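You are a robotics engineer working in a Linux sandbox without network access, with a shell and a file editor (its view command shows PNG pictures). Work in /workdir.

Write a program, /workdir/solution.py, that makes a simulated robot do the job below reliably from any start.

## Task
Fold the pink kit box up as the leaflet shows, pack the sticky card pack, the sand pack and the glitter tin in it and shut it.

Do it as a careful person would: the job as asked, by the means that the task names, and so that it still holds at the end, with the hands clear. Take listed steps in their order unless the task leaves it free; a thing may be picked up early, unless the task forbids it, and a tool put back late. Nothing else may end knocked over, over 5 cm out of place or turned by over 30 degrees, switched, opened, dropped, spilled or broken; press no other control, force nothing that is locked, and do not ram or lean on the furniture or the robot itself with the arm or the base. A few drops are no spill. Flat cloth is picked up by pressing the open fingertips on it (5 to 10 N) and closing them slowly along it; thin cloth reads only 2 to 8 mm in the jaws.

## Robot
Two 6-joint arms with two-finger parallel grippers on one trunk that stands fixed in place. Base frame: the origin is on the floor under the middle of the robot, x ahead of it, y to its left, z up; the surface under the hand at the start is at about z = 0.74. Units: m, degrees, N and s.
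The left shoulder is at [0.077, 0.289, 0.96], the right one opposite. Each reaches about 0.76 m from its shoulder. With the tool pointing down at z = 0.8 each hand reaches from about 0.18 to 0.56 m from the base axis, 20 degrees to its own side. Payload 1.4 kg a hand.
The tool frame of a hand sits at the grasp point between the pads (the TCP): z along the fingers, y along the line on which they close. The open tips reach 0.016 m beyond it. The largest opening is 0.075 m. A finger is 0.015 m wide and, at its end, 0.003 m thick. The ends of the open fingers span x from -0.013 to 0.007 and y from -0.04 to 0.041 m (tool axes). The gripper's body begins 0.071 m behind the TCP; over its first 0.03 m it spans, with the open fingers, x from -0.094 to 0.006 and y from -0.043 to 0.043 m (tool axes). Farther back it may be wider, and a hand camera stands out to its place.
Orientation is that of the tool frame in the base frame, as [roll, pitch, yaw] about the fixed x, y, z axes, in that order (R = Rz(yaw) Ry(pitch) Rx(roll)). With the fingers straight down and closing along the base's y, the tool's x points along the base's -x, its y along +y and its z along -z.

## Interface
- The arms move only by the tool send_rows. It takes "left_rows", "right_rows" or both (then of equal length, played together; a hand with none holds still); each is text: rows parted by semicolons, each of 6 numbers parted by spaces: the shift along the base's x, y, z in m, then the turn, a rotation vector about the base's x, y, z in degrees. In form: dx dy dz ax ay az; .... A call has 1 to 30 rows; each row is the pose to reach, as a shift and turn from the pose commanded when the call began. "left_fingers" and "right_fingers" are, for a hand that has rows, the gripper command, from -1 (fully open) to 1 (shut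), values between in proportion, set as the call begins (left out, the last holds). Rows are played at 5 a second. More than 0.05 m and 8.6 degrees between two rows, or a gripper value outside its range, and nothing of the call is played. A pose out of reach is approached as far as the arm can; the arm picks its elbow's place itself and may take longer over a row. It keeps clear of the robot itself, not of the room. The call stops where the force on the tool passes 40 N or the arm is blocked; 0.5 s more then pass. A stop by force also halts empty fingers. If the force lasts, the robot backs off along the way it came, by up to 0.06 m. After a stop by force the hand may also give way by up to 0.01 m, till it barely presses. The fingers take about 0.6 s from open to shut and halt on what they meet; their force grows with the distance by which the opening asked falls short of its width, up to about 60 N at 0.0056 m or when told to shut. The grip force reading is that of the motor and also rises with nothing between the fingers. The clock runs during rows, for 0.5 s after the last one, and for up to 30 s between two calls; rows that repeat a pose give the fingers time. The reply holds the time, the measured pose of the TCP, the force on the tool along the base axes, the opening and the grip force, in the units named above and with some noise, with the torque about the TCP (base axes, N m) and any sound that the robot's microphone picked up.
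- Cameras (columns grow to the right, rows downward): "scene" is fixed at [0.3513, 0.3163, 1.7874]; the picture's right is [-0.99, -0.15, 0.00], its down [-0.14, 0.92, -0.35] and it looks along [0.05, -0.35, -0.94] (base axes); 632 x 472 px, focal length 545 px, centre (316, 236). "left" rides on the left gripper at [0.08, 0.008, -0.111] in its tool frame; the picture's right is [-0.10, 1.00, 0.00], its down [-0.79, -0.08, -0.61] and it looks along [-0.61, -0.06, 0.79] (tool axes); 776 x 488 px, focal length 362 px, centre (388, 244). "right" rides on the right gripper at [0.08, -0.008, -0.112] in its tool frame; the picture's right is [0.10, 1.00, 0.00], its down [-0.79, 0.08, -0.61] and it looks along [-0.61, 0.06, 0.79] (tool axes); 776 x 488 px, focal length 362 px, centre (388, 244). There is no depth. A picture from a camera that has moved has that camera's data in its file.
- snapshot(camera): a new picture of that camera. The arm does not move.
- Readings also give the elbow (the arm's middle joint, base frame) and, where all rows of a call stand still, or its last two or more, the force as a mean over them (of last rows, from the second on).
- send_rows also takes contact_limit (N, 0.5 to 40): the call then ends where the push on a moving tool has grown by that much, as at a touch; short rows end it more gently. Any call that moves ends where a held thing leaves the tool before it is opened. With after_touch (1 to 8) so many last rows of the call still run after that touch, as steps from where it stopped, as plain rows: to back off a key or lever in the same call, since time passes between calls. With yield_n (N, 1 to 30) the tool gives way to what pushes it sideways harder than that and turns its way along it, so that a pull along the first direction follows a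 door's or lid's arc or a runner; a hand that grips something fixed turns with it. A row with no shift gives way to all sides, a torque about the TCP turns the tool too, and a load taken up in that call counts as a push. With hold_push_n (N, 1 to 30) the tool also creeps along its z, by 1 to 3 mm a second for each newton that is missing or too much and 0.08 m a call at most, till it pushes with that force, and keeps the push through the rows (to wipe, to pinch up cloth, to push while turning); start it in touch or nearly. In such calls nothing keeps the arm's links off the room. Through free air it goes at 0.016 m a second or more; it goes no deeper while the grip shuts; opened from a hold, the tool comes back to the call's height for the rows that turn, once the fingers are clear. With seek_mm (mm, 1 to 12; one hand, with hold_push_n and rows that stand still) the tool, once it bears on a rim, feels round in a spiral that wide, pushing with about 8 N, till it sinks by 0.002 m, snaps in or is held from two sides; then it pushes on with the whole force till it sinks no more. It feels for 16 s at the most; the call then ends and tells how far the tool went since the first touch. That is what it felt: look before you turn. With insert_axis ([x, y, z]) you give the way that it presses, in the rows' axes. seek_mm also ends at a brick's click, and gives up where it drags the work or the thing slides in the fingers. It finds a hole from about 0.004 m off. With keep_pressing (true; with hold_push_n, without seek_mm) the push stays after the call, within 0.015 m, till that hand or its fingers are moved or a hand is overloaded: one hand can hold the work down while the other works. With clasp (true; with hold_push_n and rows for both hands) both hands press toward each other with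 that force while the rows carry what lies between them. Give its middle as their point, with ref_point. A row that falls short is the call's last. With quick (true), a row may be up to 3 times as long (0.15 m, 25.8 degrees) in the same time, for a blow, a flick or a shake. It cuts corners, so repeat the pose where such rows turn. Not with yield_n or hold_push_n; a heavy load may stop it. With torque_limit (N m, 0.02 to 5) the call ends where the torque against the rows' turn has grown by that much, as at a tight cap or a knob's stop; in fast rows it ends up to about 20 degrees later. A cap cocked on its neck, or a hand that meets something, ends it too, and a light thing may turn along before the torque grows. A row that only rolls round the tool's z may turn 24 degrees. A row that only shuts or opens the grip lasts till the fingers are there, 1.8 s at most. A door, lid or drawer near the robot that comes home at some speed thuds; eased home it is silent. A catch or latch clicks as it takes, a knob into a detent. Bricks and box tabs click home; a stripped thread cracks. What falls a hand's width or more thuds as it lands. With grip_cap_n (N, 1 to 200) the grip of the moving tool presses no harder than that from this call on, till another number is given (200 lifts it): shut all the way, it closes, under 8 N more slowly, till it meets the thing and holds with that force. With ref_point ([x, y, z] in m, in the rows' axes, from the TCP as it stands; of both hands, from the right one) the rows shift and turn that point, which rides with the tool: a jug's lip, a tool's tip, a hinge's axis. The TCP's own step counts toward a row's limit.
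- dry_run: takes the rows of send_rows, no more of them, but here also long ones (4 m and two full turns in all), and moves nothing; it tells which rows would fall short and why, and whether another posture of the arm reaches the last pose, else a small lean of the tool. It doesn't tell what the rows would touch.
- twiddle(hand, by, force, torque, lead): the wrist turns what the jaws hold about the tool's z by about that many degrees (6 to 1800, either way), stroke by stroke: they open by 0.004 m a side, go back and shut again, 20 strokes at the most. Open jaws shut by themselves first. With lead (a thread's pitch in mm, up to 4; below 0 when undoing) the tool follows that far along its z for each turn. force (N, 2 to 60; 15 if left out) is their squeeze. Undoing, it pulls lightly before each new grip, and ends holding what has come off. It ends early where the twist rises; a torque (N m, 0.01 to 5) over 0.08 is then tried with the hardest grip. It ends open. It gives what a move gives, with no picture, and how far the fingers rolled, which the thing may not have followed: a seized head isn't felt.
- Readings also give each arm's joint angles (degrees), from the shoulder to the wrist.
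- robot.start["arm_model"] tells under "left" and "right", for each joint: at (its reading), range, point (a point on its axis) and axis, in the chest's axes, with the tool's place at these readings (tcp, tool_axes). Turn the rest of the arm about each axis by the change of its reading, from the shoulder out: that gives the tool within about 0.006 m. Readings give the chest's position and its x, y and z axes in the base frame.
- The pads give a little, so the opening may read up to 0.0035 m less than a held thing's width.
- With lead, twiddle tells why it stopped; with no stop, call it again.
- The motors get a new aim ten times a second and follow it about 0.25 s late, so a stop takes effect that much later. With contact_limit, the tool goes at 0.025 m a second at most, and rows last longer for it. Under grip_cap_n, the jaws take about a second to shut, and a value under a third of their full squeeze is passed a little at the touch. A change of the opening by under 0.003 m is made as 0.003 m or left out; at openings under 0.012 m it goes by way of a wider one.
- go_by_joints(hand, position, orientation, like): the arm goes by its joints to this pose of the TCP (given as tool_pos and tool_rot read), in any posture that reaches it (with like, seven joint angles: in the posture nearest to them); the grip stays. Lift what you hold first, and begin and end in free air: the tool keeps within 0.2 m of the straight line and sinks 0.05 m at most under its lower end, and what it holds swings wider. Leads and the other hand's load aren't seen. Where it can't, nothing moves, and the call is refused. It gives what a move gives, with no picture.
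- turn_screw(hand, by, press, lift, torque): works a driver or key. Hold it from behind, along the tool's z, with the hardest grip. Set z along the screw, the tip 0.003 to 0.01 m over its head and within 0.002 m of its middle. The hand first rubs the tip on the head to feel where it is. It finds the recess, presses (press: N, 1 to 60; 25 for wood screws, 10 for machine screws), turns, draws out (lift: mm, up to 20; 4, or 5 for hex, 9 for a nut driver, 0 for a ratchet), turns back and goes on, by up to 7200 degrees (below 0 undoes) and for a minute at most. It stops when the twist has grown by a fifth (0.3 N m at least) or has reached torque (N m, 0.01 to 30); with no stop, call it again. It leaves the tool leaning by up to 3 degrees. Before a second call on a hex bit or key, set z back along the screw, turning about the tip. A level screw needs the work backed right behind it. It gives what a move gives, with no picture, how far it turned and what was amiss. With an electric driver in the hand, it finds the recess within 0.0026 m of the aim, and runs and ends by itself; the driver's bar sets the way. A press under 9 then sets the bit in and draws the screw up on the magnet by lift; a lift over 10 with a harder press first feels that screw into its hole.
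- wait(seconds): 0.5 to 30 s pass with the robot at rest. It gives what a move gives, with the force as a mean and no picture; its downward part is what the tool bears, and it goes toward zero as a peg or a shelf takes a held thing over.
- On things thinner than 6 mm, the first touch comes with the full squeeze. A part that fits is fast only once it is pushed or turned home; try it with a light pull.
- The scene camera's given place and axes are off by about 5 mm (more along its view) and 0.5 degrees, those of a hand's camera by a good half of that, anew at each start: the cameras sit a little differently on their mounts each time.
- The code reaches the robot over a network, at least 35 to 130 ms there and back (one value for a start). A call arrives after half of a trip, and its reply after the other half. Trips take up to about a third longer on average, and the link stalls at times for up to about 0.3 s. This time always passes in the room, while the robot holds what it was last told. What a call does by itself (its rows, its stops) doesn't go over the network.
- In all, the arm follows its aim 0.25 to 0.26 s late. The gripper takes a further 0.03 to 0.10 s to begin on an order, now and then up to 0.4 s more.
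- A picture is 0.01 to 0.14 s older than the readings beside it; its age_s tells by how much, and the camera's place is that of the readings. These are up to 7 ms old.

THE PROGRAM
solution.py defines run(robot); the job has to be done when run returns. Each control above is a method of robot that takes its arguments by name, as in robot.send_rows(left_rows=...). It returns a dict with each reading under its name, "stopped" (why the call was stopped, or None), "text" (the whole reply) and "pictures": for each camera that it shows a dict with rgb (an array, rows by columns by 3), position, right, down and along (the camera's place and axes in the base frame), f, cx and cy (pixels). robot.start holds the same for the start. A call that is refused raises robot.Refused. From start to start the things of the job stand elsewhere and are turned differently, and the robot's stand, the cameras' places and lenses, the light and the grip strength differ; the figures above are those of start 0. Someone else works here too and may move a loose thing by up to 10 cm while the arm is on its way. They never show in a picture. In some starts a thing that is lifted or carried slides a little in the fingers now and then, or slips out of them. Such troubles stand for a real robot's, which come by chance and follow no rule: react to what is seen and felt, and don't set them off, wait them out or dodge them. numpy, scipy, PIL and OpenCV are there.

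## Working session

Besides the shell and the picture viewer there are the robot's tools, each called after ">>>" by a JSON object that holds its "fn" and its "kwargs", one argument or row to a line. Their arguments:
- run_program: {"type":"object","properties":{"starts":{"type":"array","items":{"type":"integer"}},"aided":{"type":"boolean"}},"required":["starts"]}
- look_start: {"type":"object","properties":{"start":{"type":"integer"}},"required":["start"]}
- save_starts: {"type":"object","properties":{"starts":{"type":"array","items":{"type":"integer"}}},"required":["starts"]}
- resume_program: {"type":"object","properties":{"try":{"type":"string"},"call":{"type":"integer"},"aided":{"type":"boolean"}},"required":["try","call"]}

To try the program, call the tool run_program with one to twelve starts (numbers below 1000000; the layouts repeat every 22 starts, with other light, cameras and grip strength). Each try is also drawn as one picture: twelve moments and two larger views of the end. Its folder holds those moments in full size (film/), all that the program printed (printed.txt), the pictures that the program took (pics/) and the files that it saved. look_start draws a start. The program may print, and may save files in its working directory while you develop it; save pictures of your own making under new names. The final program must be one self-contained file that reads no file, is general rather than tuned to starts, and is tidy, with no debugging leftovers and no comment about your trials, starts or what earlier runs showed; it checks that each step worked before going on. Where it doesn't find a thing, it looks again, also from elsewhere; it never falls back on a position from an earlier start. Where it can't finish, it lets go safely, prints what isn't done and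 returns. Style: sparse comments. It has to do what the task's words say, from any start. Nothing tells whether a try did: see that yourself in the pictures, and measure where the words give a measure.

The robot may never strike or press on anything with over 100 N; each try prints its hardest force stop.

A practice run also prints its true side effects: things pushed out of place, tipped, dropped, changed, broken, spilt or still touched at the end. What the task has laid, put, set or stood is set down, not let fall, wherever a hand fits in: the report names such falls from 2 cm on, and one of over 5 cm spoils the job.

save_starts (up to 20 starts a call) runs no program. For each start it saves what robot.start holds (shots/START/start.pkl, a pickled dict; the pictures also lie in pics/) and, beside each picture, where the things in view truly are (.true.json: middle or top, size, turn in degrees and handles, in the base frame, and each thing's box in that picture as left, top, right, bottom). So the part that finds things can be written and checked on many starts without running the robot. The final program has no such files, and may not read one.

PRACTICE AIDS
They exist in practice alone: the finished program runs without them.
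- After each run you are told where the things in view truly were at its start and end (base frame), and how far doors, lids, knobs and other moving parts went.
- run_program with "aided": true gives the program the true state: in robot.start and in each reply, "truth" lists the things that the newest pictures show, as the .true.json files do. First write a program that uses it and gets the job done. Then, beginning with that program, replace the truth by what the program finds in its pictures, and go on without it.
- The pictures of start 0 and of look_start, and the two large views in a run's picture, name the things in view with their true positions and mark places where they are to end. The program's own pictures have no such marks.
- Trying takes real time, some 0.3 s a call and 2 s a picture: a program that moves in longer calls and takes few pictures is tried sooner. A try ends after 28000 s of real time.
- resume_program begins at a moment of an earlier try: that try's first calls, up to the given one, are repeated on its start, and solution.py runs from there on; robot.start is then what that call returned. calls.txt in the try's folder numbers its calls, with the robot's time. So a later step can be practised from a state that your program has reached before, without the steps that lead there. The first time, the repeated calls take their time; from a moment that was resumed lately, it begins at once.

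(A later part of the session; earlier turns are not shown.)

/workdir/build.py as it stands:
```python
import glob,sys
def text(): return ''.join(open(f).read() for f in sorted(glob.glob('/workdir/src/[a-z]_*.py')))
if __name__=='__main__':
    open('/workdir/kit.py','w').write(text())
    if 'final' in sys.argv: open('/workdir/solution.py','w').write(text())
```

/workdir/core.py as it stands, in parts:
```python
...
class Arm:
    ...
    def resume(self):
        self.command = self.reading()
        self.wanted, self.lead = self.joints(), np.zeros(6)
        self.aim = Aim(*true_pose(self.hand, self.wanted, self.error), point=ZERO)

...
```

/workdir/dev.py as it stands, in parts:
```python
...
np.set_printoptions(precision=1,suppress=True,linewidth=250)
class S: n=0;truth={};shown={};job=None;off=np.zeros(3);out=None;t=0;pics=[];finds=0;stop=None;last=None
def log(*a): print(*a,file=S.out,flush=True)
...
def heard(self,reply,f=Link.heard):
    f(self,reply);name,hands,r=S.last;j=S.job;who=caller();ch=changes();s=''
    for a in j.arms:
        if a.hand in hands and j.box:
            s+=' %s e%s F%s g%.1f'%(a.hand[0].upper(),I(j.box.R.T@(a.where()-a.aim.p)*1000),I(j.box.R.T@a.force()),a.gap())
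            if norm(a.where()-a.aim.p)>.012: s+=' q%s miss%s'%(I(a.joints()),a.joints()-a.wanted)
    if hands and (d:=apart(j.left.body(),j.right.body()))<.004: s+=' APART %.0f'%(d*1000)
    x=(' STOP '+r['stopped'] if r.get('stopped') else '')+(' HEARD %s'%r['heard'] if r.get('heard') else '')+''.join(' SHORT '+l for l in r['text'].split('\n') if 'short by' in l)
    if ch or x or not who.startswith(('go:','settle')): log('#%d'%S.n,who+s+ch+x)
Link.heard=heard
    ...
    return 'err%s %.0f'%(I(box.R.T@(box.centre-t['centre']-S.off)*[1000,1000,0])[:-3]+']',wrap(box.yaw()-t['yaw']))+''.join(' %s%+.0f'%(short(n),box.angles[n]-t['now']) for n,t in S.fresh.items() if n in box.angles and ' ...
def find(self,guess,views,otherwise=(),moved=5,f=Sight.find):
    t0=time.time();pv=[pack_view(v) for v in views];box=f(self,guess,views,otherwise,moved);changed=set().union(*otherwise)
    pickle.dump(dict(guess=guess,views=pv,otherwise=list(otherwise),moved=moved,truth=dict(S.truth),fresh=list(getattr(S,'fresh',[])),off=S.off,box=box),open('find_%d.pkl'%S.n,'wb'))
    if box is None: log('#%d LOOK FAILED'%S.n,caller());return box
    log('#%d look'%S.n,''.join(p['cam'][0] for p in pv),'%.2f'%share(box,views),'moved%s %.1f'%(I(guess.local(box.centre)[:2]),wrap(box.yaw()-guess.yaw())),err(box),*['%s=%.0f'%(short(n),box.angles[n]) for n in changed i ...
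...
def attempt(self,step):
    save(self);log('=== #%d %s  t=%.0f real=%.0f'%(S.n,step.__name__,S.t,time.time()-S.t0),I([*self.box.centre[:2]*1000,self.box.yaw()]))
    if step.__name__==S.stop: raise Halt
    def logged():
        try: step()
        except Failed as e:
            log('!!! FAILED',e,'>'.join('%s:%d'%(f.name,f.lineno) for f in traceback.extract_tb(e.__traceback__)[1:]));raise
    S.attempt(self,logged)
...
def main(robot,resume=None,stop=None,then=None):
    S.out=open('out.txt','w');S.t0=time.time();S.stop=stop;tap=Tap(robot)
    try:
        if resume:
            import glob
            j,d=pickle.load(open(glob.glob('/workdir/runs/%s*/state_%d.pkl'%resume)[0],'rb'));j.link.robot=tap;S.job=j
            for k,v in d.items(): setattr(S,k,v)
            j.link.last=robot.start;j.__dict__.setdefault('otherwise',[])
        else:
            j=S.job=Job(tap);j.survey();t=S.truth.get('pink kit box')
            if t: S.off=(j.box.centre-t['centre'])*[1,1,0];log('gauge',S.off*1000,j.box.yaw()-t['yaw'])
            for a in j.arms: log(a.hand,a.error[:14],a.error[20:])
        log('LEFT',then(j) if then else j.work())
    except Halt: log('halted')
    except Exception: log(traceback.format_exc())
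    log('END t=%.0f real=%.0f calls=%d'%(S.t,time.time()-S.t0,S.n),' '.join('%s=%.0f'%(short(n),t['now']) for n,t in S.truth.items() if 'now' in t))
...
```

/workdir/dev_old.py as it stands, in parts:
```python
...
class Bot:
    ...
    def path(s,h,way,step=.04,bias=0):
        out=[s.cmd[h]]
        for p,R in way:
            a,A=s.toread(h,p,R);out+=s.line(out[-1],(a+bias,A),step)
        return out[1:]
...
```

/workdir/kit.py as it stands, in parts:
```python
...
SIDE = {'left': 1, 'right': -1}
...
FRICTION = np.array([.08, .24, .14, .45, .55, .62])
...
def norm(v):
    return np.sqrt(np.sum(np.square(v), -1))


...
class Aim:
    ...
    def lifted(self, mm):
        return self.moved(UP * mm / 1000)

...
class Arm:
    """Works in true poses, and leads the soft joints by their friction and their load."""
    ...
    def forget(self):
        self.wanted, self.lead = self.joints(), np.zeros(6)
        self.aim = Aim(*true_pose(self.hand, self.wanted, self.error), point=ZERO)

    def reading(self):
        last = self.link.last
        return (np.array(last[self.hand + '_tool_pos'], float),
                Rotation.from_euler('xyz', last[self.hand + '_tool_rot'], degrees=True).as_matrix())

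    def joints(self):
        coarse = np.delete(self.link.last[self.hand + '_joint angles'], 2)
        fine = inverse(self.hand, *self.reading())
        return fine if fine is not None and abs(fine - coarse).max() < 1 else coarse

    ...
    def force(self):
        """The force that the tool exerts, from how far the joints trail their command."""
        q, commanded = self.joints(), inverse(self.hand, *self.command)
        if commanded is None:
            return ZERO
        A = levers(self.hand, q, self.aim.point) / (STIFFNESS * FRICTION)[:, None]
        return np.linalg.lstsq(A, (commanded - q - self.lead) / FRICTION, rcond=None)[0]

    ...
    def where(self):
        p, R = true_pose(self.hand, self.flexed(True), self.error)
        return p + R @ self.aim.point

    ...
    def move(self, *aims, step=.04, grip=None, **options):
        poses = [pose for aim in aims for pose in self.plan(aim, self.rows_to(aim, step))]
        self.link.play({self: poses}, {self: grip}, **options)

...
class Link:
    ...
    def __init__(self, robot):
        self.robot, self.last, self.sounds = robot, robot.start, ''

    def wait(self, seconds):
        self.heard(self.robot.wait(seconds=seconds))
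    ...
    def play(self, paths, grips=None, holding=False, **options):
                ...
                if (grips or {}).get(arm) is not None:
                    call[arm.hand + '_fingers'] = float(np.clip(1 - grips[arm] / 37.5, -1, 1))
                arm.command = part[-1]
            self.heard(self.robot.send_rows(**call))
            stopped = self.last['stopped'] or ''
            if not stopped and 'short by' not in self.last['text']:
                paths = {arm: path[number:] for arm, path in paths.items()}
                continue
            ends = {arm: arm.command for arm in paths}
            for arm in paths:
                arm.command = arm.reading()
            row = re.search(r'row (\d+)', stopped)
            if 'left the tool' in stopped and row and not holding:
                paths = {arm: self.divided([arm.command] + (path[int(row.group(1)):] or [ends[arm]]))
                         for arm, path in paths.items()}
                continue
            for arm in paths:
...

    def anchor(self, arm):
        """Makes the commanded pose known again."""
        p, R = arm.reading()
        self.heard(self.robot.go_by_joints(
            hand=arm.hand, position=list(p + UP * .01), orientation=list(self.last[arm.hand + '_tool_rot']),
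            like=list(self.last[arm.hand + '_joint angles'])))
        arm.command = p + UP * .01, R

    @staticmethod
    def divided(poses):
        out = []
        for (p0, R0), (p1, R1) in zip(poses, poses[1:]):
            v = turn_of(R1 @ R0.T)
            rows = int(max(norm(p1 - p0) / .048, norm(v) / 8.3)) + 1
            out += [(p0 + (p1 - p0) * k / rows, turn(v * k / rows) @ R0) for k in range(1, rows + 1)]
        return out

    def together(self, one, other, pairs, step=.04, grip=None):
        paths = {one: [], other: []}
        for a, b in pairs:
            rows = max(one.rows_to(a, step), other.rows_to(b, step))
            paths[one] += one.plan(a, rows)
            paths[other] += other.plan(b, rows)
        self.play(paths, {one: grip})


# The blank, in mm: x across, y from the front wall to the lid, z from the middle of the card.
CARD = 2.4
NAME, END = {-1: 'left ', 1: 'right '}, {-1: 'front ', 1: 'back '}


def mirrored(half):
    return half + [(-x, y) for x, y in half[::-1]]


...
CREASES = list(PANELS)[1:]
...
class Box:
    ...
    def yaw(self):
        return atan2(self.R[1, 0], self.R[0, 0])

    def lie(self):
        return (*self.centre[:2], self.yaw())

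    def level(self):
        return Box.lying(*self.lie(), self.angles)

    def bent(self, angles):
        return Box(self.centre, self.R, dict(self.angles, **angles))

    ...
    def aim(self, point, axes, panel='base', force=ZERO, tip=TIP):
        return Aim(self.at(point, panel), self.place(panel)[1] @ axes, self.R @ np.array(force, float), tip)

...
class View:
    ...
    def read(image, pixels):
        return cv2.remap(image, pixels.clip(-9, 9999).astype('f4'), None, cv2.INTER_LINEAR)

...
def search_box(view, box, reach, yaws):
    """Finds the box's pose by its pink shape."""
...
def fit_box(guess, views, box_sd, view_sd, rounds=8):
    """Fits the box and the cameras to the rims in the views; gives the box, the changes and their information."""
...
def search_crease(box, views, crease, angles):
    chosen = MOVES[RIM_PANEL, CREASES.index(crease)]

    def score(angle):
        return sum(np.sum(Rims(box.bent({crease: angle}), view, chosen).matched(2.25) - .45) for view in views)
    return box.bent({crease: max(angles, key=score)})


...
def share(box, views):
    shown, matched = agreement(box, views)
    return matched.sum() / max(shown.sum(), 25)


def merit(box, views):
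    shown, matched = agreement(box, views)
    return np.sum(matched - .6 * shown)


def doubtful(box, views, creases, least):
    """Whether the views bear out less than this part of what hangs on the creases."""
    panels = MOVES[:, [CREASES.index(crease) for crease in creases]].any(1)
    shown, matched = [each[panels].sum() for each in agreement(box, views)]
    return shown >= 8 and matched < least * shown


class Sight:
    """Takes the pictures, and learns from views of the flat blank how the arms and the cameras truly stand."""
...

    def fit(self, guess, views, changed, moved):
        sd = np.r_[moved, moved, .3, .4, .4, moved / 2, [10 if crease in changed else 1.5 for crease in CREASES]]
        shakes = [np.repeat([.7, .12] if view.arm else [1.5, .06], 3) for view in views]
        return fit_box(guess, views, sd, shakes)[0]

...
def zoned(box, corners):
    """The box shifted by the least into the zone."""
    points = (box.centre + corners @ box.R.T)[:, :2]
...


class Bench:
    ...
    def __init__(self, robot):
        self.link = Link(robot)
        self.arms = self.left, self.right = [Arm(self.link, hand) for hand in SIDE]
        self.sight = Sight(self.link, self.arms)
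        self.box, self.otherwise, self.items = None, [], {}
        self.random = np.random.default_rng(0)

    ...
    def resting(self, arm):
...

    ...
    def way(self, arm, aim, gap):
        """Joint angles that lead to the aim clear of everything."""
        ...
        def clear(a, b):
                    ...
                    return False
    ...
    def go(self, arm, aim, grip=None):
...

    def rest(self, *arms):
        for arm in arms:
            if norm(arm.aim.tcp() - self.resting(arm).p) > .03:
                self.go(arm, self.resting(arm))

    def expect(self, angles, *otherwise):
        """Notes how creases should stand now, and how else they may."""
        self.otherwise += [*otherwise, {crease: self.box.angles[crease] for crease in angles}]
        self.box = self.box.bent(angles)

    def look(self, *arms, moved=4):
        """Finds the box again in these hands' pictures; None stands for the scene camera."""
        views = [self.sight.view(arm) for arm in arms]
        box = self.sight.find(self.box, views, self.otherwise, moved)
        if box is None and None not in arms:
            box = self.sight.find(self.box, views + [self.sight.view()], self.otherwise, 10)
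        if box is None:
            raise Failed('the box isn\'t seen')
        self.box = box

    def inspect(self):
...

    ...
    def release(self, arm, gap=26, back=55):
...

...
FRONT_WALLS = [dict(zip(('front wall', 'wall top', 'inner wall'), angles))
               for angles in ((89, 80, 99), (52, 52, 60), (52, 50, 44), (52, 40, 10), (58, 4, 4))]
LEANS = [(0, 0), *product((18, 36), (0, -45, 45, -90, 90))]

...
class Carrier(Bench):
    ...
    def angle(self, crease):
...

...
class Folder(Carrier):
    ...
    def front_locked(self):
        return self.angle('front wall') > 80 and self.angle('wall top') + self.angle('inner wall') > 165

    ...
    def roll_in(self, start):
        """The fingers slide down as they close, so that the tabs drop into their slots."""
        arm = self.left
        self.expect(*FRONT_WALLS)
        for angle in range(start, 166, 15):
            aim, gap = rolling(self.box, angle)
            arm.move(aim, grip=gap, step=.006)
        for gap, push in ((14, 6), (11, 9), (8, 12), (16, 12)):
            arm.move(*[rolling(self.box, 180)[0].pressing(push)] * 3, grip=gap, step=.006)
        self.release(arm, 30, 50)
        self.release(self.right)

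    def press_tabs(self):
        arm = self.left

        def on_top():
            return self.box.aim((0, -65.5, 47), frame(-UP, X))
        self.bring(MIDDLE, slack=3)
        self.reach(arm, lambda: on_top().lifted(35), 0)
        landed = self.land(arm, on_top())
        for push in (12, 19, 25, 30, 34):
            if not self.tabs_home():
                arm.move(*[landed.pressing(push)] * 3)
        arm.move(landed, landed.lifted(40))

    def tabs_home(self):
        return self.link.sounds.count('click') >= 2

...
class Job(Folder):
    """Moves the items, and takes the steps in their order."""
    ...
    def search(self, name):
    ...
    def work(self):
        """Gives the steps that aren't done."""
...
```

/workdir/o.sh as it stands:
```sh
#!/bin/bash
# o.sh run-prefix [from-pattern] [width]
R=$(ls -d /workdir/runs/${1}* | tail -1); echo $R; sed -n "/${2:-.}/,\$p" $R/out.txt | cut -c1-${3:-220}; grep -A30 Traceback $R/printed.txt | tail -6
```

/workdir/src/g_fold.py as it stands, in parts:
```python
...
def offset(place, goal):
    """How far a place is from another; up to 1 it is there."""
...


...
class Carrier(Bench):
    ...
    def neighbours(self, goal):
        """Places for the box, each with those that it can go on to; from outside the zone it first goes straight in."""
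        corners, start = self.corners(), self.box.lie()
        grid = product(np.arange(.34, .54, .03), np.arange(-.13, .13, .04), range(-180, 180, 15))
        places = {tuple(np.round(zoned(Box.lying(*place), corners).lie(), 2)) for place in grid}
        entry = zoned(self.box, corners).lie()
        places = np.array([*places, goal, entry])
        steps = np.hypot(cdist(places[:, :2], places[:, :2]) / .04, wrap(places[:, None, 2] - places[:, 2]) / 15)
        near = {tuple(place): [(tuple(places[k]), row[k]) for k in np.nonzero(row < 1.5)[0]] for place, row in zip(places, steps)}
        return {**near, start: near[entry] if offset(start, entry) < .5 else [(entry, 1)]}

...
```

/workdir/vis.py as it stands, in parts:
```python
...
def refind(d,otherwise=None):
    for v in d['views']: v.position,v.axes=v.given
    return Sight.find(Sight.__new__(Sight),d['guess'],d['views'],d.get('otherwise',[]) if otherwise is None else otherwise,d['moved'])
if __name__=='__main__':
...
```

```bash
cd /workdir && python3 - <<'E'
p='src/a_arm.py';s=open(p).read()
a=s.index("            ends = {arm: arm.command for arm in paths}");b=s.index("    def anchor(self")
s=s[:a]+'''            # A stop makes the measured pose the commanded one, for both hands.
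            row = re.search(r'row (\\d+)', stopped)
            if 'left the tool' in stopped and row and not holding:
                paths = {arm: self.divided([arm.reading()] + (paths.get(arm, [])[int(row.group(1)):] or [arm.command]))
                         for arm in self.arms}
                for arm in self.arms:
                    arm.command = arm.reading()
                continue
            for arm in self.arms if stopped else paths:
                arm.command = arm.reading()
                if not stopped:
                    self.anchor(arm)
                arm.forget()
            raise (Slipped if 'left the tool' in stopped else Failed)(stopped or 'the arm fell short of a pose')

'''+s[b:]
s=s.replace("""        self.robot, self.last, self.sounds = robot, robot.start, ''
""","""        self.robot, self.last, self.sounds = robot, robot.start, ''
        self.arms = [Arm(self, hand) for hand in SIDE]
""")
open(p,'w').write(s)
p='src/f_bench.py';s=open(p).read()
s=s.replace("self.arms = self.left, self.right = [Arm(self.link, hand) for hand in SIDE]","self.arms = self.left, self.right = self.link.arms")
s=s.replace('''                self.go(arm, self.resting(arm))

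    def expect''','''                self.go(arm, self.resting(arm))
                if np.any(abs(arm.joints() - arm.wanted) > 2 * FRICTION + .5):
                    self.link.anchor(arm)
                    arm.forget()

    def expect''')
s=s.replace("self.box, self.otherwise, self.items = None, [], {}","self.box, self.otherwise, self.fast, self.items = None, [], set(), {}")
s=s.replace("self.sight.find(self.box, views, self.otherwise, moved)","self.sight.find(self.box, views, self.otherwise, self.fast, moved)").replace("self.otherwise, 10)","self.otherwise, self.fast, 10)")
open(p,'w').write(s)
p='src/e_sight.py';s=open(p).read()
a=s.index('    def fit(self')
s=s[:a]+'''    @staticmethod
    def find(guess, views, otherwise, fast, moved):
        """The box as the views show it, or None. Creases that aren't fast may stand in one of the other ways."""
        def fit(box, changed, moved):
            sd = [.01 if crease in fast else 10 if crease in changed else 1.5 for crease in CREASES]
            shakes = [np.repeat([.7, .12] if view.arm else [1.5, .06], 3) for view in views]
            return fit_box(box, views, np.r_[moved, moved, .3, .4, .4, moved / 2, sd], shakes)[0]

        def better(*boxes):
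            return max(boxes, key=lambda each: merit(each, views))
        changed = set().union(*otherwise)
        box = fit(guess, changed, moved)
        if share(box, views) < .6 and not all(view.arm for view in views):
            for view in views:
                view.position, view.axes = view.given
            found = [fit(search_box(view, guess, .16, guess.yaw() + np.arange(-60, 61, 5)), changed, 6) for view in views]
            box = fit(better(box, *found), changed, 2)
        for angles in otherwise:
            if doubtful(box, views, angles, .8):
                box = better(box, fit(box.bent(angles), angles, 2))
        for crease in CREASES:
            if crease not in fast and doubtful(box, views, [crease], .45):
                other = fit(search_crease(box, views, crease, range(-15, 131, 3)), [crease], 2)
                box = other if merit(other, views) > merit(box, views) + 5 else box
        return box.level() if share(box, views) > .55 else None
'''
open(p,'w').write(s)
p='src/g_fold.py';s=open(p).read()
s=s.replace('''        self.release(arm, 30, 50)
        self.release(self.right)

    def press_tabs''','''        self.release(arm, 30, 50)
        self.release(self.right)
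        self.note_lock()

    def note_lock(self):
        if self.tabs_home():
            self.fast = set(LOCKED)
            self.box = self.box.bent(LOCKED)
            self.otherwise.clear()

    def press_tabs''').replace('''        arm.move(landed, landed.lifted(40))
''','''        arm.move(landed, landed.lifted(40))
        self.note_lock()
''').replace("self.angle('wall top') + self.angle('inner wall') > 165","self.angle('wall top') + self.angle('inner wall') > 150")
s=s.replace('''LEANS = [''','''LOCKED = {**FRONT_WALLS[0], **{name + panel: 89 for name in NAME.values() for panel in ('side', 'front ear')}}
LEANS = [''')
open(p,'w').write(s)
p='dev.py';s=open(p).read()
s=s.replace("def find(self,guess,views,otherwise=(),moved=5,f=Sight.find):","def find(self,guess,views,otherwise,fast,moved,f=Sight.find):").replace("box=f(self,guess,views,otherwise,moved)","box=f(guess,views,otherwise,fast,moved)").replace("otherwise=list(otherwise),","otherwise=list(otherwise),fast=set(fast),")
s=s.replace("j.__dict__.setdefault('otherwise',[])","j.__dict__.setdefault('otherwise',[]);j.__dict__.setdefault('fast',set());j.link.arms=j.arms")
s=s.replace("    if ch or x or not who.startswith(('go:','settle')): log('#%d'%S.n,who+s+ch+x)","""    big=any(a.hand in hands and j.box and (norm(a.where()-a.aim.p)>.008 and not who.startswith('go:') or norm(a.force()-a.aim.force)>17) for a in j.arms)
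    if ch or x or big or S.verbose and not who.startswith(('go:','settle')): log('#%d'%S.n,who+s+ch+x)""")
s=s.replace("class S: n=0;","class S: verbose=False;fails=0;most=2;n=0;")
s=s.replace("""[1:]));raise""","""[1:]));S.fails+=1;raise""").replace("if step.__name__==S.stop: raise Halt","if step.__name__==S.stop or S.fails>=S.most or S.tries.count(step.__name__)>=dict(fold_ears=6,fold_sides=6,clear_table=5,pack=5,fold_wings=4).get(step.__name__,2): raise Halt\n    S.tries.append(step.__name__)").replace("class S: verbose","class S: tries=[];verbose")
s=s.replace("(' STOP '+r['stopped'] if","(' STOP '+r['stopped'].replace('; the commanded pose is now the measured one','').replace('stopped in ','')[:80] if")
open(p,'w').write(s)
p='vis.py';s=open(p).read()
s=s.replace("Sight.find(Sight.__new__(Sight),d['guess'],d['views'],d.get('otherwise',[]) if otherwise is None else otherwise,d['moved'])","Sight.find(d['guess'],d['views'],d.get('otherwise',[]) if otherwise is None else otherwise,d.get('fast',set()),d['moved'])")
open(p,'w').write(s)
E
python3 build.py; cat > solution.py <<'E'
import sys
sys.path.insert(0,'/workdir')
import dev
from kit import *
def f(j):
    j.link.anchor(j.right);j.right.forget()
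    j.roll_in(150);j.inspect();return j.work()
def run(robot): dev.main(robot,resume=('065',343),then=f,stop='shut')
E
```

```text
(no output)
```

>>> {"fn": "resume_program", "kwargs": {
  "try": "065_start2",
  "call": 343,
  "aided": true
}}

```text
start 2: the program ran to its end; ended at 866 s after 258 calls; force stops 0; side effects: none; picture: runs/067_start2/film.png
truly, at the start (base frame, m): pink kit box middle [0.457, 0.055, 0.741], turned -57.0 degrees; sticky card pack middle [0.555, -0.267, 0.748], turned -3.0 degrees; pink kit box inside top [0.458, 0.056, 0.743], turned -57.0 degrees; sand pack middle [0.287, 0.194, 0.749], turned 179.0 degrees; glitter tin middle [0.408, 0.306, 0.749], turned -127.0 degrees; pink kit box inner wall middle [0.336, -0.022, 0.741], turned to 0.0 degrees (shut 90.0, open 0.0); pink kit box wall top middle [0.358, -0.008, 0.741], turned to -0.0 degrees (shut 90.0, open 0.0); pink kit box right front ear middle [0.431, -0.079, 0.741], turned to -0.0 degrees (shut 90.0, open 0.0); pink kit box front wall middle [0.38, 0.006, 0.741], turned to -0.0 degrees (shut 90.0, open 0.0); pink kit box left front ear middle [0.324, 0.088, 0.741], turned to -0.0 degrees (shut 90.0, open 0.0); pink kit box left side middle [0.403, 0.139, 0.741], turned to -0.0 degrees (shut 90.0, open 0.0); pink kit box right side middle [0.511, -0.028, 0.741], turned to -0.0 degrees (shut 90.0, open 0.0); pink kit box left back ear middle [0.48, 0.188, 0.741], turned to 0.0 degrees (shut 90.0, open 0.0); pink kit box back wall middle [0.534, 0.105, 0.741], turned to -0.0 degrees (shut 90.0, open 0.0); pink kit box right back ear middle [0.587, 0.021, 0.741], turned to 0.0 degrees (shut 90.0, open 0.0); pink kit box left lid wing middle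 [0.561, 0.228, 0.741], turned to 0.0 degrees (shut 90.0, open 0.0)
truly, at the end (base frame, m): pink kit box middle [0.421, -0.019, 0.741], turned -180.0 degrees; sticky card pack middle [0.446, -0.005, 0.751], turned 1.0 degrees; pink kit box inside top [0.421, -0.021, 0.743], turned -180.0 degrees; sand pack middle [0.385, -0.028, 0.752], turned 90.0 degrees; glitter tin middle [0.448, -0.057, 0.752], turned -127.0 degrees; pink kit box lid flap middle [0.422, -0.25, 0.823], turned to 68.4 degrees (shut 90.0, open 0.0); pink kit box right lid wing middle [0.349, -0.187, 0.798], turned to 87.6 degrees (shut 90.0, open 0.0); pink kit box lid middle [0.422, -0.19, 0.782], turned to -0.7 degrees (shut 90.0, open 0.0); pink kit box left lid wing middle [0.495, -0.186, 0.798], turned to 87.5 degrees (shut 90.0, open 0.0); pink kit box right back ear middle [0.37, -0.086, 0.764], turned to 89.0 degrees (shut 90.0, open 0.0); pink kit box back wall middle [0.421, -0.11, 0.75], turned to 22.0 degrees (shut 90.0, open 0.0); pink kit box wall top middle [0.42, 0.047, 0.787], turned to 81.4 degrees (shut 90.0, open 0.0); pink kit box left back ear middle [0.473, -0.085, 0.764], turned to 89.6 degrees (shut 90.0, open 0.0); pink kit box front wall middle [0.42, 0.05, 0.764], turned to 89.4 degrees (shut 90.0, open 0.0); pink kit box inner wall middle [0.42, 0.043, 0.765], turned to 97.6 degrees (shut 90.0, open 0.0); pink kit box right side middle [0.344, -0.02, 0.764], turned to 88.8 degrees (shut 90.0, open 0.0)
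truly, parts that move: pink kit box inner wall turns from 90 (shut) to 0 (open) degrees: 0 at the start, 0 to 101.5 on the way, 97.6 at the end; pink kit box wall top turns from 90 (shut) to 0 (open) degrees: -0 at the start, -0 to 96.9 on the way, 81.4 at the end; pink kit box right front ear turns from 90 (shut) to 0 (open) degrees: -0 at the start, -0 to 90 on the way, 89.6 at the end; pink kit box front wall turns from 90 (shut) to 0 (open) degrees: -0 at the start, -0 to 90.5 on the way, 89.4 at the end; pink kit box left front ear turns from 90 (shut) to 0 (open) degrees: -0 at the start, -0 to 90 on the way, 89.6 at the end; pink kit box left side turns from 90 (shut) to 0 (open) degrees: -0 at the start, -0 to 90 on the way, 88.8 at the end; pink kit box right side turns from 90 (shut) to 0 (open) degrees: -0 at the start, -0 to 89.8 on the way, 88.8 at the end; pink kit box left back ear turns from 90 (shut) to 0 (open) degrees: 0 at the start, 0 to 89.9 on the way, 89.6 at the end
```

```bash
cd /workdir && ./o.sh 067 . 170
```

```text
/workdir/runs/067_start2
#344 anchor:434 BOX=[425 -19 744 178 1] iw=48
#345 roll_in:1655 L e[4 4 -3] F[-1 -1 -2] g22.3 iw=58
#346 roll_in:1655 L e[-1 3 -2] F[0 1 1] g16.2 iw=102 wt=77 STOP row 1 (left hand): the held thing left the tool
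#348 roll_in:1657 L e[-1 0 -4] F[0 0 -2] g13.3 BOX=[427 -17 747 177 1]
#349 roll_in:1657 L e[-1 -2 -6] F[0 0 0] g11.0 iw=99 wt=80
#350 roll_in:1657 L e[0 -2 -8] F[0 0 1] g8.7 BOX=[425 -14 748 178 1] HEARD click, click
#351 roll_in:1657 L e[0 -4 -10] F[0 -1 6] g15.7
#356 grip:368>release R e[0 -2 1] F[0 1 0] g26.1 BOX=[425 -15 742 178 0]
#362 look slr 0.98 moved[-1 1] -0.4 err[-6 2] -0  
=== #363 raise_back  t=532 real=30 [426 -14 178]
#365 look l 0.95 moved[5 -2] -0.1 err[-1 0] -0  
#372 carry:1431>stroke L e[1 -2 -2] F[2 0 6] g8.7 BOX=[417 -14 752 179 1]
#374 settle:365>carry L e[-1 -1 0] F[0 1 0] g8.7 BOX=[419 -16 755 -180 0]
#375 carry:1434>stroke L e[1 -1 0] F[0 1 -1] g8.7 BOX=[418 -17 742 -180 0]
#378 look r 0.98 moved[3 2] 0.4 err[3 3] 0  
#379 lift_under:1620>raise_back L e[-1 0 0] F[2 0 4] g8.7 BOX=[418 -18 776 179 0]
#383 lift_under:1623>raise_back R e[4 0 -1] F[-3 -3 -2] g0.0 BOX=[416 -12 774 180 1]
#384 lift_under:1624>raise_back L e[1 -3 -1] F[0 1 -5] g8.7 BOX=[417 -14 742 180 0] l=4
#385 raise_back:1689 R e[1 0 0] F[0 0 1] g0.0 l=0
#386 raise_back:1693 R e[-1 0 0] F[1 1 1] g0.0 bw=35
#394 look slr 0.99 moved[-4 -7] -0.7 err[-2 -1] -0  
=== #395 fold_wings  t=580 real=84 [416 -10 180]
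#397 look l 0.91 moved[3 -1] -0.7 err[1 -1] -1  
#404 carry:1431>stroke L e[-1 -2 0] F[2 0 5] g8.7 BOX=[488 -13 749 148 1]
#405 settle:365>carry L e[2 1 -1] F[0 0 0] g8.7 BOX=[484 -12 748 148 1]
#407 carry:1434>stroke L e[2 -1 0] F[-2 0 -3] g8.7 BOX=[484 -12 743 148 1]
#410 look r 0.93 moved[2 -3] 2.3 err[3 -2] 2  
#415 grip:368>pinch R e[0 -2 0] F[0 1 0] g2.0 l=-4 llw=20
#416 bend:1704>fold_wings R e[2 2 -1] F[-2 -1 -1] g2.0 BOX=[486 -15 743 150 2] bw=29 l=0 llw=154 lf=-11
#418 bend:1706>fold_wings R e[-4 0 0] F[2 3 7] g2.0 llw=90 lf=-1
#420 grip:368>release R e[0 0 0] F[0 0 -1] g24.1 llw=88
#425 go:1207>rest L e[-2 -2 1] F[0 0 -4] g29.6 bw=32
#429 look slr 0.97 moved[-9 2] -0.8 err[-5 -1] 0  
=== #430 fold_wings  t=629 real=151 [487 -13 149]
#432 look l 0.90 moved[6 -1] -0.3 err[1 -1] 0  
#436 grip:368>pinch L e[-2 -1 0] F[1 1 0] g8.7 BOX=[488 -11 742 149 0]
#438 carry:1431>stroke L e[3 -1 -2] F[-2 0 -3] g8.7 BOX=[489 59 744 172 1]
#439 settle:365>carry L e[1 0 0] F[-2 0 -3] g8.7 BOX=[492 58 745 172 1]
#441 carry:1434>stroke L e[2 -1 -1] F[1 0 5] g8.7 BOX=[492 58 742 172 0]
#444 look r 0.90 moved[0 4] -1.9 err[-2 5] -2  
#449 grip:368>pinch R e[-1 0 0] F[-3 -5 -5] g2.0 rlw=20
#450 bend:1704>fold_wings R e[1 0 -2] F[-2 1 3] g2.0 BOX=[492 58 742 169 0] bw=27 rlw=154
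#452 bend:1706>fold_wings R e[2 -1 1] F[-1 -2 -6] g2.0 rlw=89
#457 grip:368>release L e[-1 1 -1] F[3 0 5] g29.6 BOX=[495 65 741 171 0]
#463 look slr 0.97 moved[-4 -11] 1.0 err[-4 2] 0  
=== #464 fold_flap  t=678 real=223 [494 66 171]
#466 look l 0.94 moved[4 -2] -0.3 err[0 -1] -0  
#473 carry:1431>stroke L e[2 -2 -3] F[0 0 3] g8.7 BOX=[417 -15 745 180 1]
#474 settle:365>carry L e[0 0 0] F[1 -1 4] g8.7 BOX=[421 -17 748 -180 0]
#475 carry:1434>stroke L e[2 -2 -1] F[1 -1 5] g8.7 BOX=[419 -15 742 -180 0]
#478 look r 0.94 moved[3 2] 0.3 err[3 4] 0  
#484 bend:1704>fold_flap R e[-2 -7 -4] F[0 2 2] g2.0 lf=122
#486 bend:1706>fold_flap R e[-1 3 0] F[0 -1 -3] g2.0 BOX=[420 -22 743 -180 1] lf=74
#488 grip:368>release R e[-1 3 0] F[0 -1 -2] g24.1 lf=68
#490 release:1264>fold_flap L e[-1 1 -2] F[1 -1 3] g8.7 BOX=[421 -19 742 -180 0]
#493 go:1207>rest L e[0 0 -1] F[2 -2 10] g29.6 bw=22
#497 look slr 0.97 moved[-7 1] 0.1 err[-2 2] 0  
=== #498 pack  t=729 real=300 [419 -18 -180]
#502 spot sp left [302 391 180 740] err [-2 -1] 1 
#506 spot sp left [302 391 180 740] err [-2 -1] 1 
#513 transfer:1920>pack L e[1 2 -2] F[0 0 9] g39.4 sp=[384 -29 812 90 1]
#515 settle:365>transfer L e[-2 2 2] F[1 -1 -5] g39.4 sp=[386 -29 815 90 0]
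#516 transfer:1925>pack L e[2 -1 0] F[-1 0 4] g39.4 sp=[383 -26 762 90 0]
#519 transfer:1927>pack L e[1 2 0] F[-1 -1 1] g39.4 sp=[385 -28 753 90 0]
#525 look slr 0.98 moved[2 -1] 0.4 err[0 1] 1  
#529 spot sp left [381 -27 90 742] err [0 -2] 0 
#533 look slr 0.97 moved[0 0] 0.1 err[-1 1] 1  
=== #534 pack  t=774 real=345 [417 -17 -179]
#536 spot scp right [449 -461 -2 740] err [3 1] 0 
#540 spot scp right [452 -460 -2 740] err [6 2] 0 
#545 transfer:1920>pack R e[-1 -1 1] F[0 0 -2] g51.3 scp=[447 -6 782 1 0]
#548 transfer:1925>pack R e[2 0 0] F[-1 0 4] g51.3 scp=[445 -7 762 1 0]
#550 settle:365>transfer R e[1 0 -3] F[0 0 0] g51.3 scp=[446 -6 759 1 1]
#551 transfer:1927>pack R e[1 -2 1] F[-1 1 0] g51.3 scp=[446 -5 754 1 0]
#552 grip:368>transfer R e[1 -2 1] F[-1 1 1] g59.2 scp=[446 -5 751 1 0]
#557 look slr 0.97 moved[0 2] -0.5 err[-1 3] 0  
#561 spot scp left [446 -5 2 742] err [5 -3] 1 
#565 look slr 0.97 moved[-1 -2] 0.4 err[-1 1] 1  
=== #566 pack  t=817 real=382 [418 -17 -179]
#570 spot gt left [410 380 0 740] err [-2 0] -54 
#574 spot gt left [410 381 0 740] err [-2 0] -54 
#580 transfer:1920>pack L e[-3 3 0] F[1 -2 5] g36.0 gt=[453 -59 782 -127 1]
#581 settle:365>transfer L e[1 -1 0] F[0 0 -3] g36.0 gt=[448 -56 780 -127 1]
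#582 settle:365>transfer L e[4 -2 -4] F[0 -1 6] g36.0 gt=[446 -55 776 -127 2]
#583 transfer:1925>pack L e[3 0 -1] F[0 -1 6] g36.0 gt=[448 -57 761 -127 1]
#585 settle:365>transfer L e[2 -1 -5] F[0 -1 7] g36.0 gt=[448 -56 757 -127 1]
#586 transfer:1927>pack L e[1 0 -1] F[0 -1 6] g36.0 gt=[448 -57 753 -127 0]
#588 transfer:1929>pack L e[-1 3 -5] F[3 -4 25] g43.8
#592 look slr 0.97 moved[0 -1] -0.1 err[-1 1] 1  
#596 spot gt right [445 -54 0 742] err [2 0] -53 
#600 look slr 0.97 moved[0 1] -0.6 err[-1 2] 0  
=== #601 shut  t=866 real=426 [418 -18 -180]
halted
END t=866 real=426 calls=601 iw=98 wt=81 rfe=90 fw=89 lfe=90 rs=89 ls=89 rbe=89 bw=22 lbe=90 l=-1 llw=88 lf=68 rlw=88
```

```bash
cd /workdir && cat > r.sh <<'E'
#!/bin/bash
# r.sh run call [stop] [verbose] : write the dev stub
cd /workdir; python3 build.py
if [ "$1" = "-" ]; then R=None; else R="('$1',$2)"; fi
cat > solution.py <<X
import sys
sys.path.insert(0,'/workdir')
import dev
dev.S.verbose=${4:-False}
def run(robot): dev.main(robot,resume=$R,stop='${3:-none}')
X
E
./r.sh 067 601 none True
```

```text
(no output)
```

>>> {"fn": "resume_program", "kwargs": {
  "try": "067_start2",
  "call": 601,
  "aided": true
}}

```text
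start 2: the program ran to its end; ended at 992 s after 88 calls; force stops 0; side effects: none; picture: runs/068_start2/film.png
truly, at the start (base frame, m): pink kit box middle [0.457, 0.055, 0.741], turned -57.0 degrees; sticky card pack middle [0.555, -0.267, 0.748], turned -3.0 degrees; pink kit box inside top [0.458, 0.056, 0.743], turned -57.0 degrees; sand pack middle [0.287, 0.194, 0.749], turned 179.0 degrees; glitter tin middle [0.408, 0.306, 0.749], turned -127.0 degrees; pink kit box inner wall middle [0.336, -0.022, 0.741], turned to 0.0 degrees (shut 90.0, open 0.0); pink kit box wall top middle [0.358, -0.008, 0.741], turned to -0.0 degrees (shut 90.0, open 0.0); pink kit box right front ear middle [0.431, -0.079, 0.741], turned to -0.0 degrees (shut 90.0, open 0.0); pink kit box front wall middle [0.38, 0.006, 0.741], turned to -0.0 degrees (shut 90.0, open 0.0); pink kit box left front ear middle [0.324, 0.088, 0.741], turned to -0.0 degrees (shut 90.0, open 0.0); pink kit box left side middle [0.403, 0.139, 0.741], turned to -0.0 degrees (shut 90.0, open 0.0); pink kit box right side middle [0.511, -0.028, 0.741], turned to -0.0 degrees (shut 90.0, open 0.0); pink kit box left back ear middle [0.48, 0.188, 0.741], turned to 0.0 degrees (shut 90.0, open 0.0); pink kit box back wall middle [0.534, 0.105, 0.741], turned to -0.0 degrees (shut 90.0, open 0.0); pink kit box right back ear middle [0.587, 0.021, 0.741], turned to 0.0 degrees (shut 90.0, open 0.0); pink kit box left lid wing middle [0.561, 0.228, 0.741], turned to 0.0 degrees (shut 90.0, open 0.0)
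truly, at the end (base frame, m): pink kit box middle [0.446, 0.351, 0.741], turned 150.0 degrees; sticky card pack middle [0.479, 0.348, 0.751], turned -29.0 degrees; pink kit box inside top [0.445, 0.35, 0.743], turned 150.0 degrees; sand pack middle [0.417, 0.375, 0.752], turned 83.0 degrees; glitter tin middle [0.308, 0.388, 0.749], turned -156.0 degrees; pink kit box right lid wing middle [0.301, 0.242, 0.799], turned to 87.6 degrees (shut 90.0, open 0.0); pink kit box right back ear middle [0.369, 0.319, 0.765], turned to 89.0 degrees (shut 90.0, open 0.0); pink kit box lid flap middle [0.333, 0.152, 0.825], turned to 68.4 degrees (shut 90.0, open 0.0); pink kit box lid middle [0.362, 0.203, 0.783], turned to -0.8 degrees (shut 90.0, open 0.0); pink kit box right side middle [0.379, 0.389, 0.764], turned to 88.6 degrees (shut 90.0, open 0.0); pink kit box back wall middle [0.402, 0.273, 0.75], turned to 22.7 degrees (shut 90.0, open 0.0); pink kit box left lid wing middle [0.427, 0.17, 0.799], turned to 87.4 degrees (shut 90.0, open 0.0); pink kit box left back ear middle [0.457, 0.264, 0.764], turned to 79.9 degrees (shut 90.0, open 0.0); pink kit box wall top middle [0.479, 0.409, 0.787], turned to 81.8 degrees (shut 90.0, open 0.0); pink kit box inner wall middle [0.477, 0.405, 0.765], turned to 97.2 degrees (shut 90.0, open 0.0); pink kit box left side middle [0.513, 0.313, 0.764], turned to 88.7 degrees (shut 90.0, open 0.0)
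truly, parts that move: pink kit box inner wall turns from 90 (shut) to 0 (open) degrees: 0 at the start, 0 to 101.5 on the way, 97.2 at the end; pink kit box wall top turns from 90 (shut) to 0 (open) degrees: -0 at the start, -0 to 96.9 on the way, 81.8 at the end; pink kit box right front ear turns from 90 (shut) to 0 (open) degrees: -0 at the start, -0 to 90 on the way, 89.7 at the end; pink kit box front wall turns from 90 (shut) to 0 (open) degrees: -0 at the start, -0 to 90.5 on the way, 89.4 at the end; pink kit box left front ear turns from 90 (shut) to 0 (open) degrees: -0 at the start, -0 to -0 on the way, -0 at the end; pink kit box left side turns from 90 (shut) to 0 (open) degrees: -0 at the start, -0 to 90 on the way, 88.7 at the end; pink kit box right side turns from 90 (shut) to 0 (open) degrees: -0 at the start, -0 to 89.8 on the way, 88.6 at the end; pink kit box left back ear turns from 90 (shut) to 0 (open) degrees: 0 at the start, 0 to 89.9 on the way, 79.9 at the end
```

```bash
cd /workdir && ./o.sh 068 . 190
```

```text
/workdir/runs/068_start2
#602 
=== #602 clear_table  t=867 real=1 [418 -18 -180]
#606 spot sp left [381 -28 90 742] err [1 -3] 0 
#609 spot sp left [378 -28 90 742] err [-2 -3] 0 
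#610 transfer:1914>clear_table L e[5 -3 0] F[-2 0 7] g58.0
#613 transfer:1916>clear_table L e[2 -3 12] F[-2 1 -10] g57.1
#614 grip:368>transfer L e[-6 -2 11] F[-1 0 -14] g41.5 q[51 60 63 54 91 -41] miss[ 0.2 -0.8 -0.5  0.7  2.6  0.7] sp=[388 -28 752 91 0]
#615 grip:368>pinch L e[-6 -2 11] F[-1 0 -14] g41.5 q[51 60 63 54 91 -41] miss[ 0.2 -0.8 -0.5  0.7  2.6  0.7]
#616 transfer:1920>clear_table L e[1 -2 -1] F[1 3 8] g39.1 BOX=[442 351 741 151 0] scp=[471 351 751 -28 0] sp=[416 380 768 90 3] gt=[448 305 752 -156 0]
#618 transfer:1925>clear_table L e[2 -4 6] F[-2 -1 -7] g40.9 sp=[416 380 761 88 14]
#619 settle:365>transfer L e[2 -5 7] F[-4 -1 -16] g41.2
#621 transfer:1927>clear_table L e[3 -5 10] F[-4 -1 -15] g41.8 wt=82
#622 grip:368>transfer L e[3 -3 2] F[0 2 3] g46.4 BOX=[447 352 741 151 0] scp=[480 350 751 -29 0] sp=[415 376 752 82 0]
#623 transfer:1929>clear_table L e[-6 1 -2] F[3 0 6] g46.7 sp=[418 376 752 84 0]
#627 look slr 0.98 moved[-27 -375] -28.9 err[-1 -2] 0  
#628 
=== #628 clear_table  t=908 real=67 [444 357 151]
#632 spot scp left NONE 
#635 spot scp None [477 354 154 742] err [2 2] 2 
#639 spot scp left [475 352 151 742] err [0 -1] -1 
#644 look slr 0.97 moved[1 5] 0.1 err[0 2] 0  
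#645 
=== #645 clear_table  t=933 real=91 [442 353 151]
#649 spot gt right NONE 
#652 spot gt None [446 312 0 742] err [2 3] -25 
#656 spot gt left [443 309 0 742] err [-1 0] -25 
#661 spot gt left [443 305 0 742] err [-1 -4] -25 
#662 transfer:1914>clear_table L e[1 1 -2] F[1 1 10] g54.8
#665 transfer:1916>clear_table L e[5 1 1] F[-1 0 1] g54.5
#666 grip:368>transfer L e[0 -2 -3] F[1 3 10] g36.0 lbe=80
#667 grip:368>pinch L e[0 -2 -3] F[1 3 10] g36.0
#668 transfer:1920>clear_table L e[6 3 -1] F[-2 2 7] g36.0 gt=[300 387 781 -156 1]
#669 settle:365>transfer L e[-2 0 -2] F[1 1 7] g36.0 gt=[306 387 780 -156 0]
#671 transfer:1925>clear_table L e[2 4 -2] F[0 -1 2] g36.0 gt=[302 386 757 -155 1]
#672 settle:365>transfer L e[-1 0 -1] F[1 1 6] g36.0 gt=[306 387 758 -156 0]
#674 transfer:1927>clear_table L e[2 1 -1] F[-1 2 6] g36.0 gt=[304 387 750 -156 1]
#675 grip:368>transfer L e[2 1 -2] F[0 1 4] g43.8
#676 transfer:1929>clear_table L e[-3 -3 -1] F[1 2 8] g43.8 gt=[308 388 749 -156 0]
#680 look slr 0.96 moved[-2 -3] -1.0 err[-3 -2] 0 lbe+9  
#681 
=== #681 pack  t=989 real=149 [445 354 150]
!!! FAILED no hand can bring the box to its place pack:1952>bring:1480>stroke:1466>strokes:1424
#684 look slr 0.97 moved[3 5] 0.2 err[0 3] 1 lbe+7  
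#685 
=== #685 pack  t=990 real=152 [440 351 151]
!!! FAILED no hand can bring the box to its place pack:1952>bring:1480>stroke:1466>strokes:1424
#688 look slr 0.99 moved[0 0] 0.0 err[0 3] 1  
#689 
=== #689 pack  t=992 real=155 [440 351 151]
halted
END t=992 real=155 calls=689 iw=97 wt=82 rfe=90 fw=89 lfe=90 rs=89 ls=89 rbe=89 bw=23 lbe=80 l=-1 llw=87 lf=68 rlw=88
```

```bash
cd /workdir && python3 - <<'E'
p='dev.py';s=open(p).read()
s=s.replace("            j.link.last=robot.start;","""            m=re.search(r'=== #%d (\\w+)'%resume[1],open(glob.glob('/workdir/runs/%s*/out.txt'%resume[0])[0]).read())
            if m: Job.steps=lambda s,f=Job.steps:f(s)[[x[1].__name__ for x in f(s)].index(m.group(1)):]
            j.link.last=robot.start;""")
open(p,'w').write(s)
p='src/g_fold.py';s=open(p).read()
s=s.replace('''        entry = zoned(self.box, corners).lie()
''','''        way = np.array(zoned(self.box, corners).lie()) - start
        entry = [tuple(start + way * t) for t in np.linspace(0, 1, int(norm(way[:2]) / .04 + 1.8))]
''').replace("places = np.array([*places, goal, entry])","places = np.array([*places, goal, entry[-1]])")
s=s.replace("return {**near, start: near[entry] if offset(start, entry) < .5 else [(entry, 1)]}","return {**near, **{place: [(then, 1)] for place, then in zip(entry, entry[1:])}}")
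open(p,'w').write(s)
E
./r.sh 067 601 none True; timeout 200 python3 mock.py '[8,3]' '(1,2)'
```

```text
8 [  0.43   0.01 -87.  ] [] [40, 324] 2s lever(r 1 -1 0) r1(34 -9 -60)6 r1(34 -5 -120)4 l-1(42 -2 180)4 l-1(42 -2 180)0
3 [   0.34   -0.06 -117.  ] [] [50, 366] 12s lever(l -1 -1 0) l-1(33 -9 -90)2 fold_sides 12s r1(33 -9 -75)1 r1(37 -9 -135)4 l-1(42 -2 180)3 l-1(42 -2 180)0
```

>>> {"fn": "resume_program", "kwargs": {
  "try": "067_start2",
  "call": 601,
  "aided": true
}}

```text
start 2: the program ran to its end; ended at 937 s after 47 calls; force stops 2, the hardest at 48 N; side effects: none; picture: runs/069_start2/film.png
truly, at the start (base frame, m): pink kit box middle [0.457, 0.055, 0.741], turned -57.0 degrees; sticky card pack middle [0.555, -0.267, 0.748], turned -3.0 degrees; pink kit box inside top [0.458, 0.056, 0.743], turned -57.0 degrees; sand pack middle [0.287, 0.194, 0.749], turned 179.0 degrees; glitter tin middle [0.408, 0.306, 0.749], turned -127.0 degrees; pink kit box inner wall middle [0.336, -0.022, 0.741], turned to 0.0 degrees (shut 90.0, open 0.0); pink kit box wall top middle [0.358, -0.008, 0.741], turned to -0.0 degrees (shut 90.0, open 0.0); pink kit box right front ear middle [0.431, -0.079, 0.741], turned to -0.0 degrees (shut 90.0, open 0.0); pink kit box front wall middle [0.38, 0.006, 0.741], turned to -0.0 degrees (shut 90.0, open 0.0); pink kit box left front ear middle [0.324, 0.088, 0.741], turned to -0.0 degrees (shut 90.0, open 0.0); pink kit box left side middle [0.403, 0.139, 0.741], turned to -0.0 degrees (shut 90.0, open 0.0); pink kit box right side middle [0.511, -0.028, 0.741], turned to -0.0 degrees (shut 90.0, open 0.0); pink kit box left back ear middle [0.48, 0.188, 0.741], turned to 0.0 degrees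 (shut 90.0, open 0.0); pink kit box back wall middle [0.534, 0.105, 0.741], turned to -0.0 degrees (shut 90.0, open 0.0); pink kit box right back ear middle [0.587, 0.021, 0.741], turned to 0.0 degrees (shut 90.0, open 0.0); pink kit box left lid wing middle [0.561, 0.228, 0.741], turned to 0.0 degrees (shut 90.0, open 0.0)
truly, at the end (base frame, m): pink kit box middle [0.42, -0.024, 0.741], turned -180.0 degrees; sticky card pack middle [0.445, -0.009, 0.751], turned 1.0 degrees; pink kit box inside top [0.42, -0.026, 0.743], turned -180.0 degrees; sand pack middle [0.384, -0.032, 0.752], turned 90.0 degrees; glitter tin middle [0.448, -0.061, 0.752], turned -127.0 degrees; pink kit box lid flap middle [0.422, -0.242, 0.844], turned to 68.3 degrees (shut 90.0, open 0.0); pink kit box right lid wing middle [0.349, -0.183, 0.811], turned to 87.6 degrees (shut 90.0, open 0.0); pink kit box lid middle [0.422, -0.189, 0.795], turned to -0.3 degrees (shut 90.0, open 0.0); pink kit box left lid wing middle [0.494, -0.182, 0.811], turned to 87.5 degrees (shut 90.0, open 0.0); pink kit box right back ear middle [0.369, -0.091, 0.764], turned to 89.0 degrees (shut 90.0, open 0.0); pink kit box back wall middle [0.421, -0.113, 0.753], turned to 29.3 degrees (shut 90.0, open 0.0); pink kit box wall top middle [0.42, 0.042, 0.787], turned to 81.5 degrees (shut 90.0, open 0.0); pink kit box left back ear middle [0.472, -0.09, 0.764], turned to 89.6 degrees (shut 90.0, open 0.0); pink kit box front wall middle [0.42, 0.045, 0.764], turned to 89.4 degrees (shut 90.0, open 0.0); pink kit box inner wall middle [0.42, 0.038, 0.765], turned to 97.5 degrees (shut 90.0, open 0.0); pink kit box right side middle [0.343, -0.025, 0.764], turned to 88.8 degrees (shut 90.0, open 0.0)
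truly, parts that move: pink kit box inner wall turns from 90 (shut) to 0 (open) degrees: 0 at the start, 0 to 97.6 on the way, 97.5 at the end; pink kit box wall top turns from 90 (shut) to 0 (open) degrees: -0 at the start, -0 to 81.5 on the way, 81.5 at the end; pink kit box right front ear turns from 90 (shut) to 0 (open) degrees: -0 at the start, -0 to -0 on the way, -0 at the end; pink kit box front wall turns from 90 (shut) to 0 (open) degrees: -0 at the start, -0 to 90.5 on the way, 89.4 at the end; pink kit box left front ear turns from 90 (shut) to 0 (open) degrees: -0 at the start, -0 to -0 on the way, -0 at the end; pink kit box left side turns from 90 (shut) to 0 (open) degrees: -0 at the start, -0 to 88.8 on the way, 88.8 at the end; pink kit box right side turns from 90 (shut) to 0 (open) degrees: -0 at the start, -0 to 88.8 on the way, 88.8 at the end; pink kit box left back ear turns from 90 (shut) to 0 (open) degrees: 0 at the start, 0 to 89.6 on the way, 89.6 at the end
```

```bash
cd /workdir && ./o.sh 069 . 190
```

```text
/workdir/runs/069_start2
#602 
=== #602 shut  t=867 real=1 [418 -18 -180]
#604 look l 0.97 moved[1 2] 0.5 err[-1 4] 1  
#605 land:1248>shut L e[5 -2 -1] F[-2 2 0] g9.9
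#608 land:1250>shut L e[1 5 8] F[0 0 -5] g9.6 BOX=[420 -22 741 -180 0] scp=[446 -8 751 1 0] sp=[384 -31 752 90 0] gt=[448 -60 752 -127 0]
#609 shut:1732 L e[1 2 -5] F[0 0 -15] g10.4
#610 go:1207>reach R e[5 7 13] F[-14 -24 -14] g66.1 q[-21 45 112 25 33 2] miss[-1.7 -1.3  0.1  3.5 -0.9 -0.7] STOP row 26 (right hand): the force on the tool passed its limit at 40 N (the re
!!! FAILED stopped in row 26 (right hand): the force on the tool passed its limit at 40 N (the readings are from after the stop); the commanded pose is now the measured one shut:1734>reach:1
#611 let_go:1274 L e[0 0 0] F[0 0 0] g9.9
#612 grip:368>let_go L e[0 0 0] F[0 0 0] g31.9
#613 let_go:1276 L e[0 -2 -3] F[0 -1 4] g31.9 bw=24
#614 let_go:1274 R e[0 0 0] F[0 -1 -1] g66.1
#615 grip:368>let_go R e[0 -1 4] F[0 -1 -3] g74.8 bw=26
#616 let_go:1276 R e[1 2 -3] F[-1 -2 0] g75.1
#618 anchor:434>rest
#619 go:1207>rest R e[2 -1 -3] F[2 4 20] g75.1
#620 anchor:434>rest
#623 look slr 0.97 moved[-1 -1] 0.3 err[-1 0] 1  
#624 
=== #624 shut  t=902 real=33 [417 -19 -179]
#626 look l 0.92 moved[2 3] -0.4 err[0 4] 0  
#627 land:1248>shut L e[3 -1 2] F[-2 2 -2] g9.9
#630 land:1250>shut L e[1 2 8] F[-1 3 -5] g9.6
#631 shut:1732 L e[1 0 -4] F[0 3 -18] g10.4
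#633 look r 0.70 moved[4 -2] 1.4 err[4 0] 2  
#634 shut:1736 R e[16 35 37] F[-53 -90 -45] g66.1 q[-19 45 113 22 32 5] miss[-6.5 -4.8  0.  12.4 -1.8 -7. ] STOP row 2 (right hand): the force on the tool passed its limit at 48 N (the readi
!!! FAILED stopped in row 2 (right hand): the force on the tool passed its limit at 48 N (the readings are from after the stop); the commanded pose is now the measured one shut:1736>move:353
#635 let_go:1274 L e[0 0 0] F[0 0 0] g9.9
#636 grip:368>let_go L e[0 0 0] F[0 0 0] g31.9
#637 let_go:1276 L e[-5 -1 -3] F[2 -1 1] g31.9
#638 let_go:1274 R e[1 1 0] F[-1 -2 -1] g66.1
#639 grip:368>let_go R e[1 -1 4] F[-2 -2 -3] g74.8 bw=29
#640 let_go:1276 R e[1 2 -4] F[-1 -2 1] g74.8
#641 go:1207>rest L e[-1 -1 -5] F[5 -1 21] g31.9
#642 anchor:434>rest
#643 go:1207>rest R e[3 1 -2] F[2 2 22] g74.8
#644 anchor:434>rest
#647 look slr 0.98 moved[-6 1] -0.9 err[-2 0] 1  
#648 
=== #648 shut  t=937 real=69 [418 -21 -179]
halted
END t=937 real=69 calls=648 iw=98 wt=82 rfe=90 fw=89 lfe=90 rs=89 ls=89 rbe=89 bw=29 lbe=90 l=-0 llw=88 lf=68 rlw=88
```

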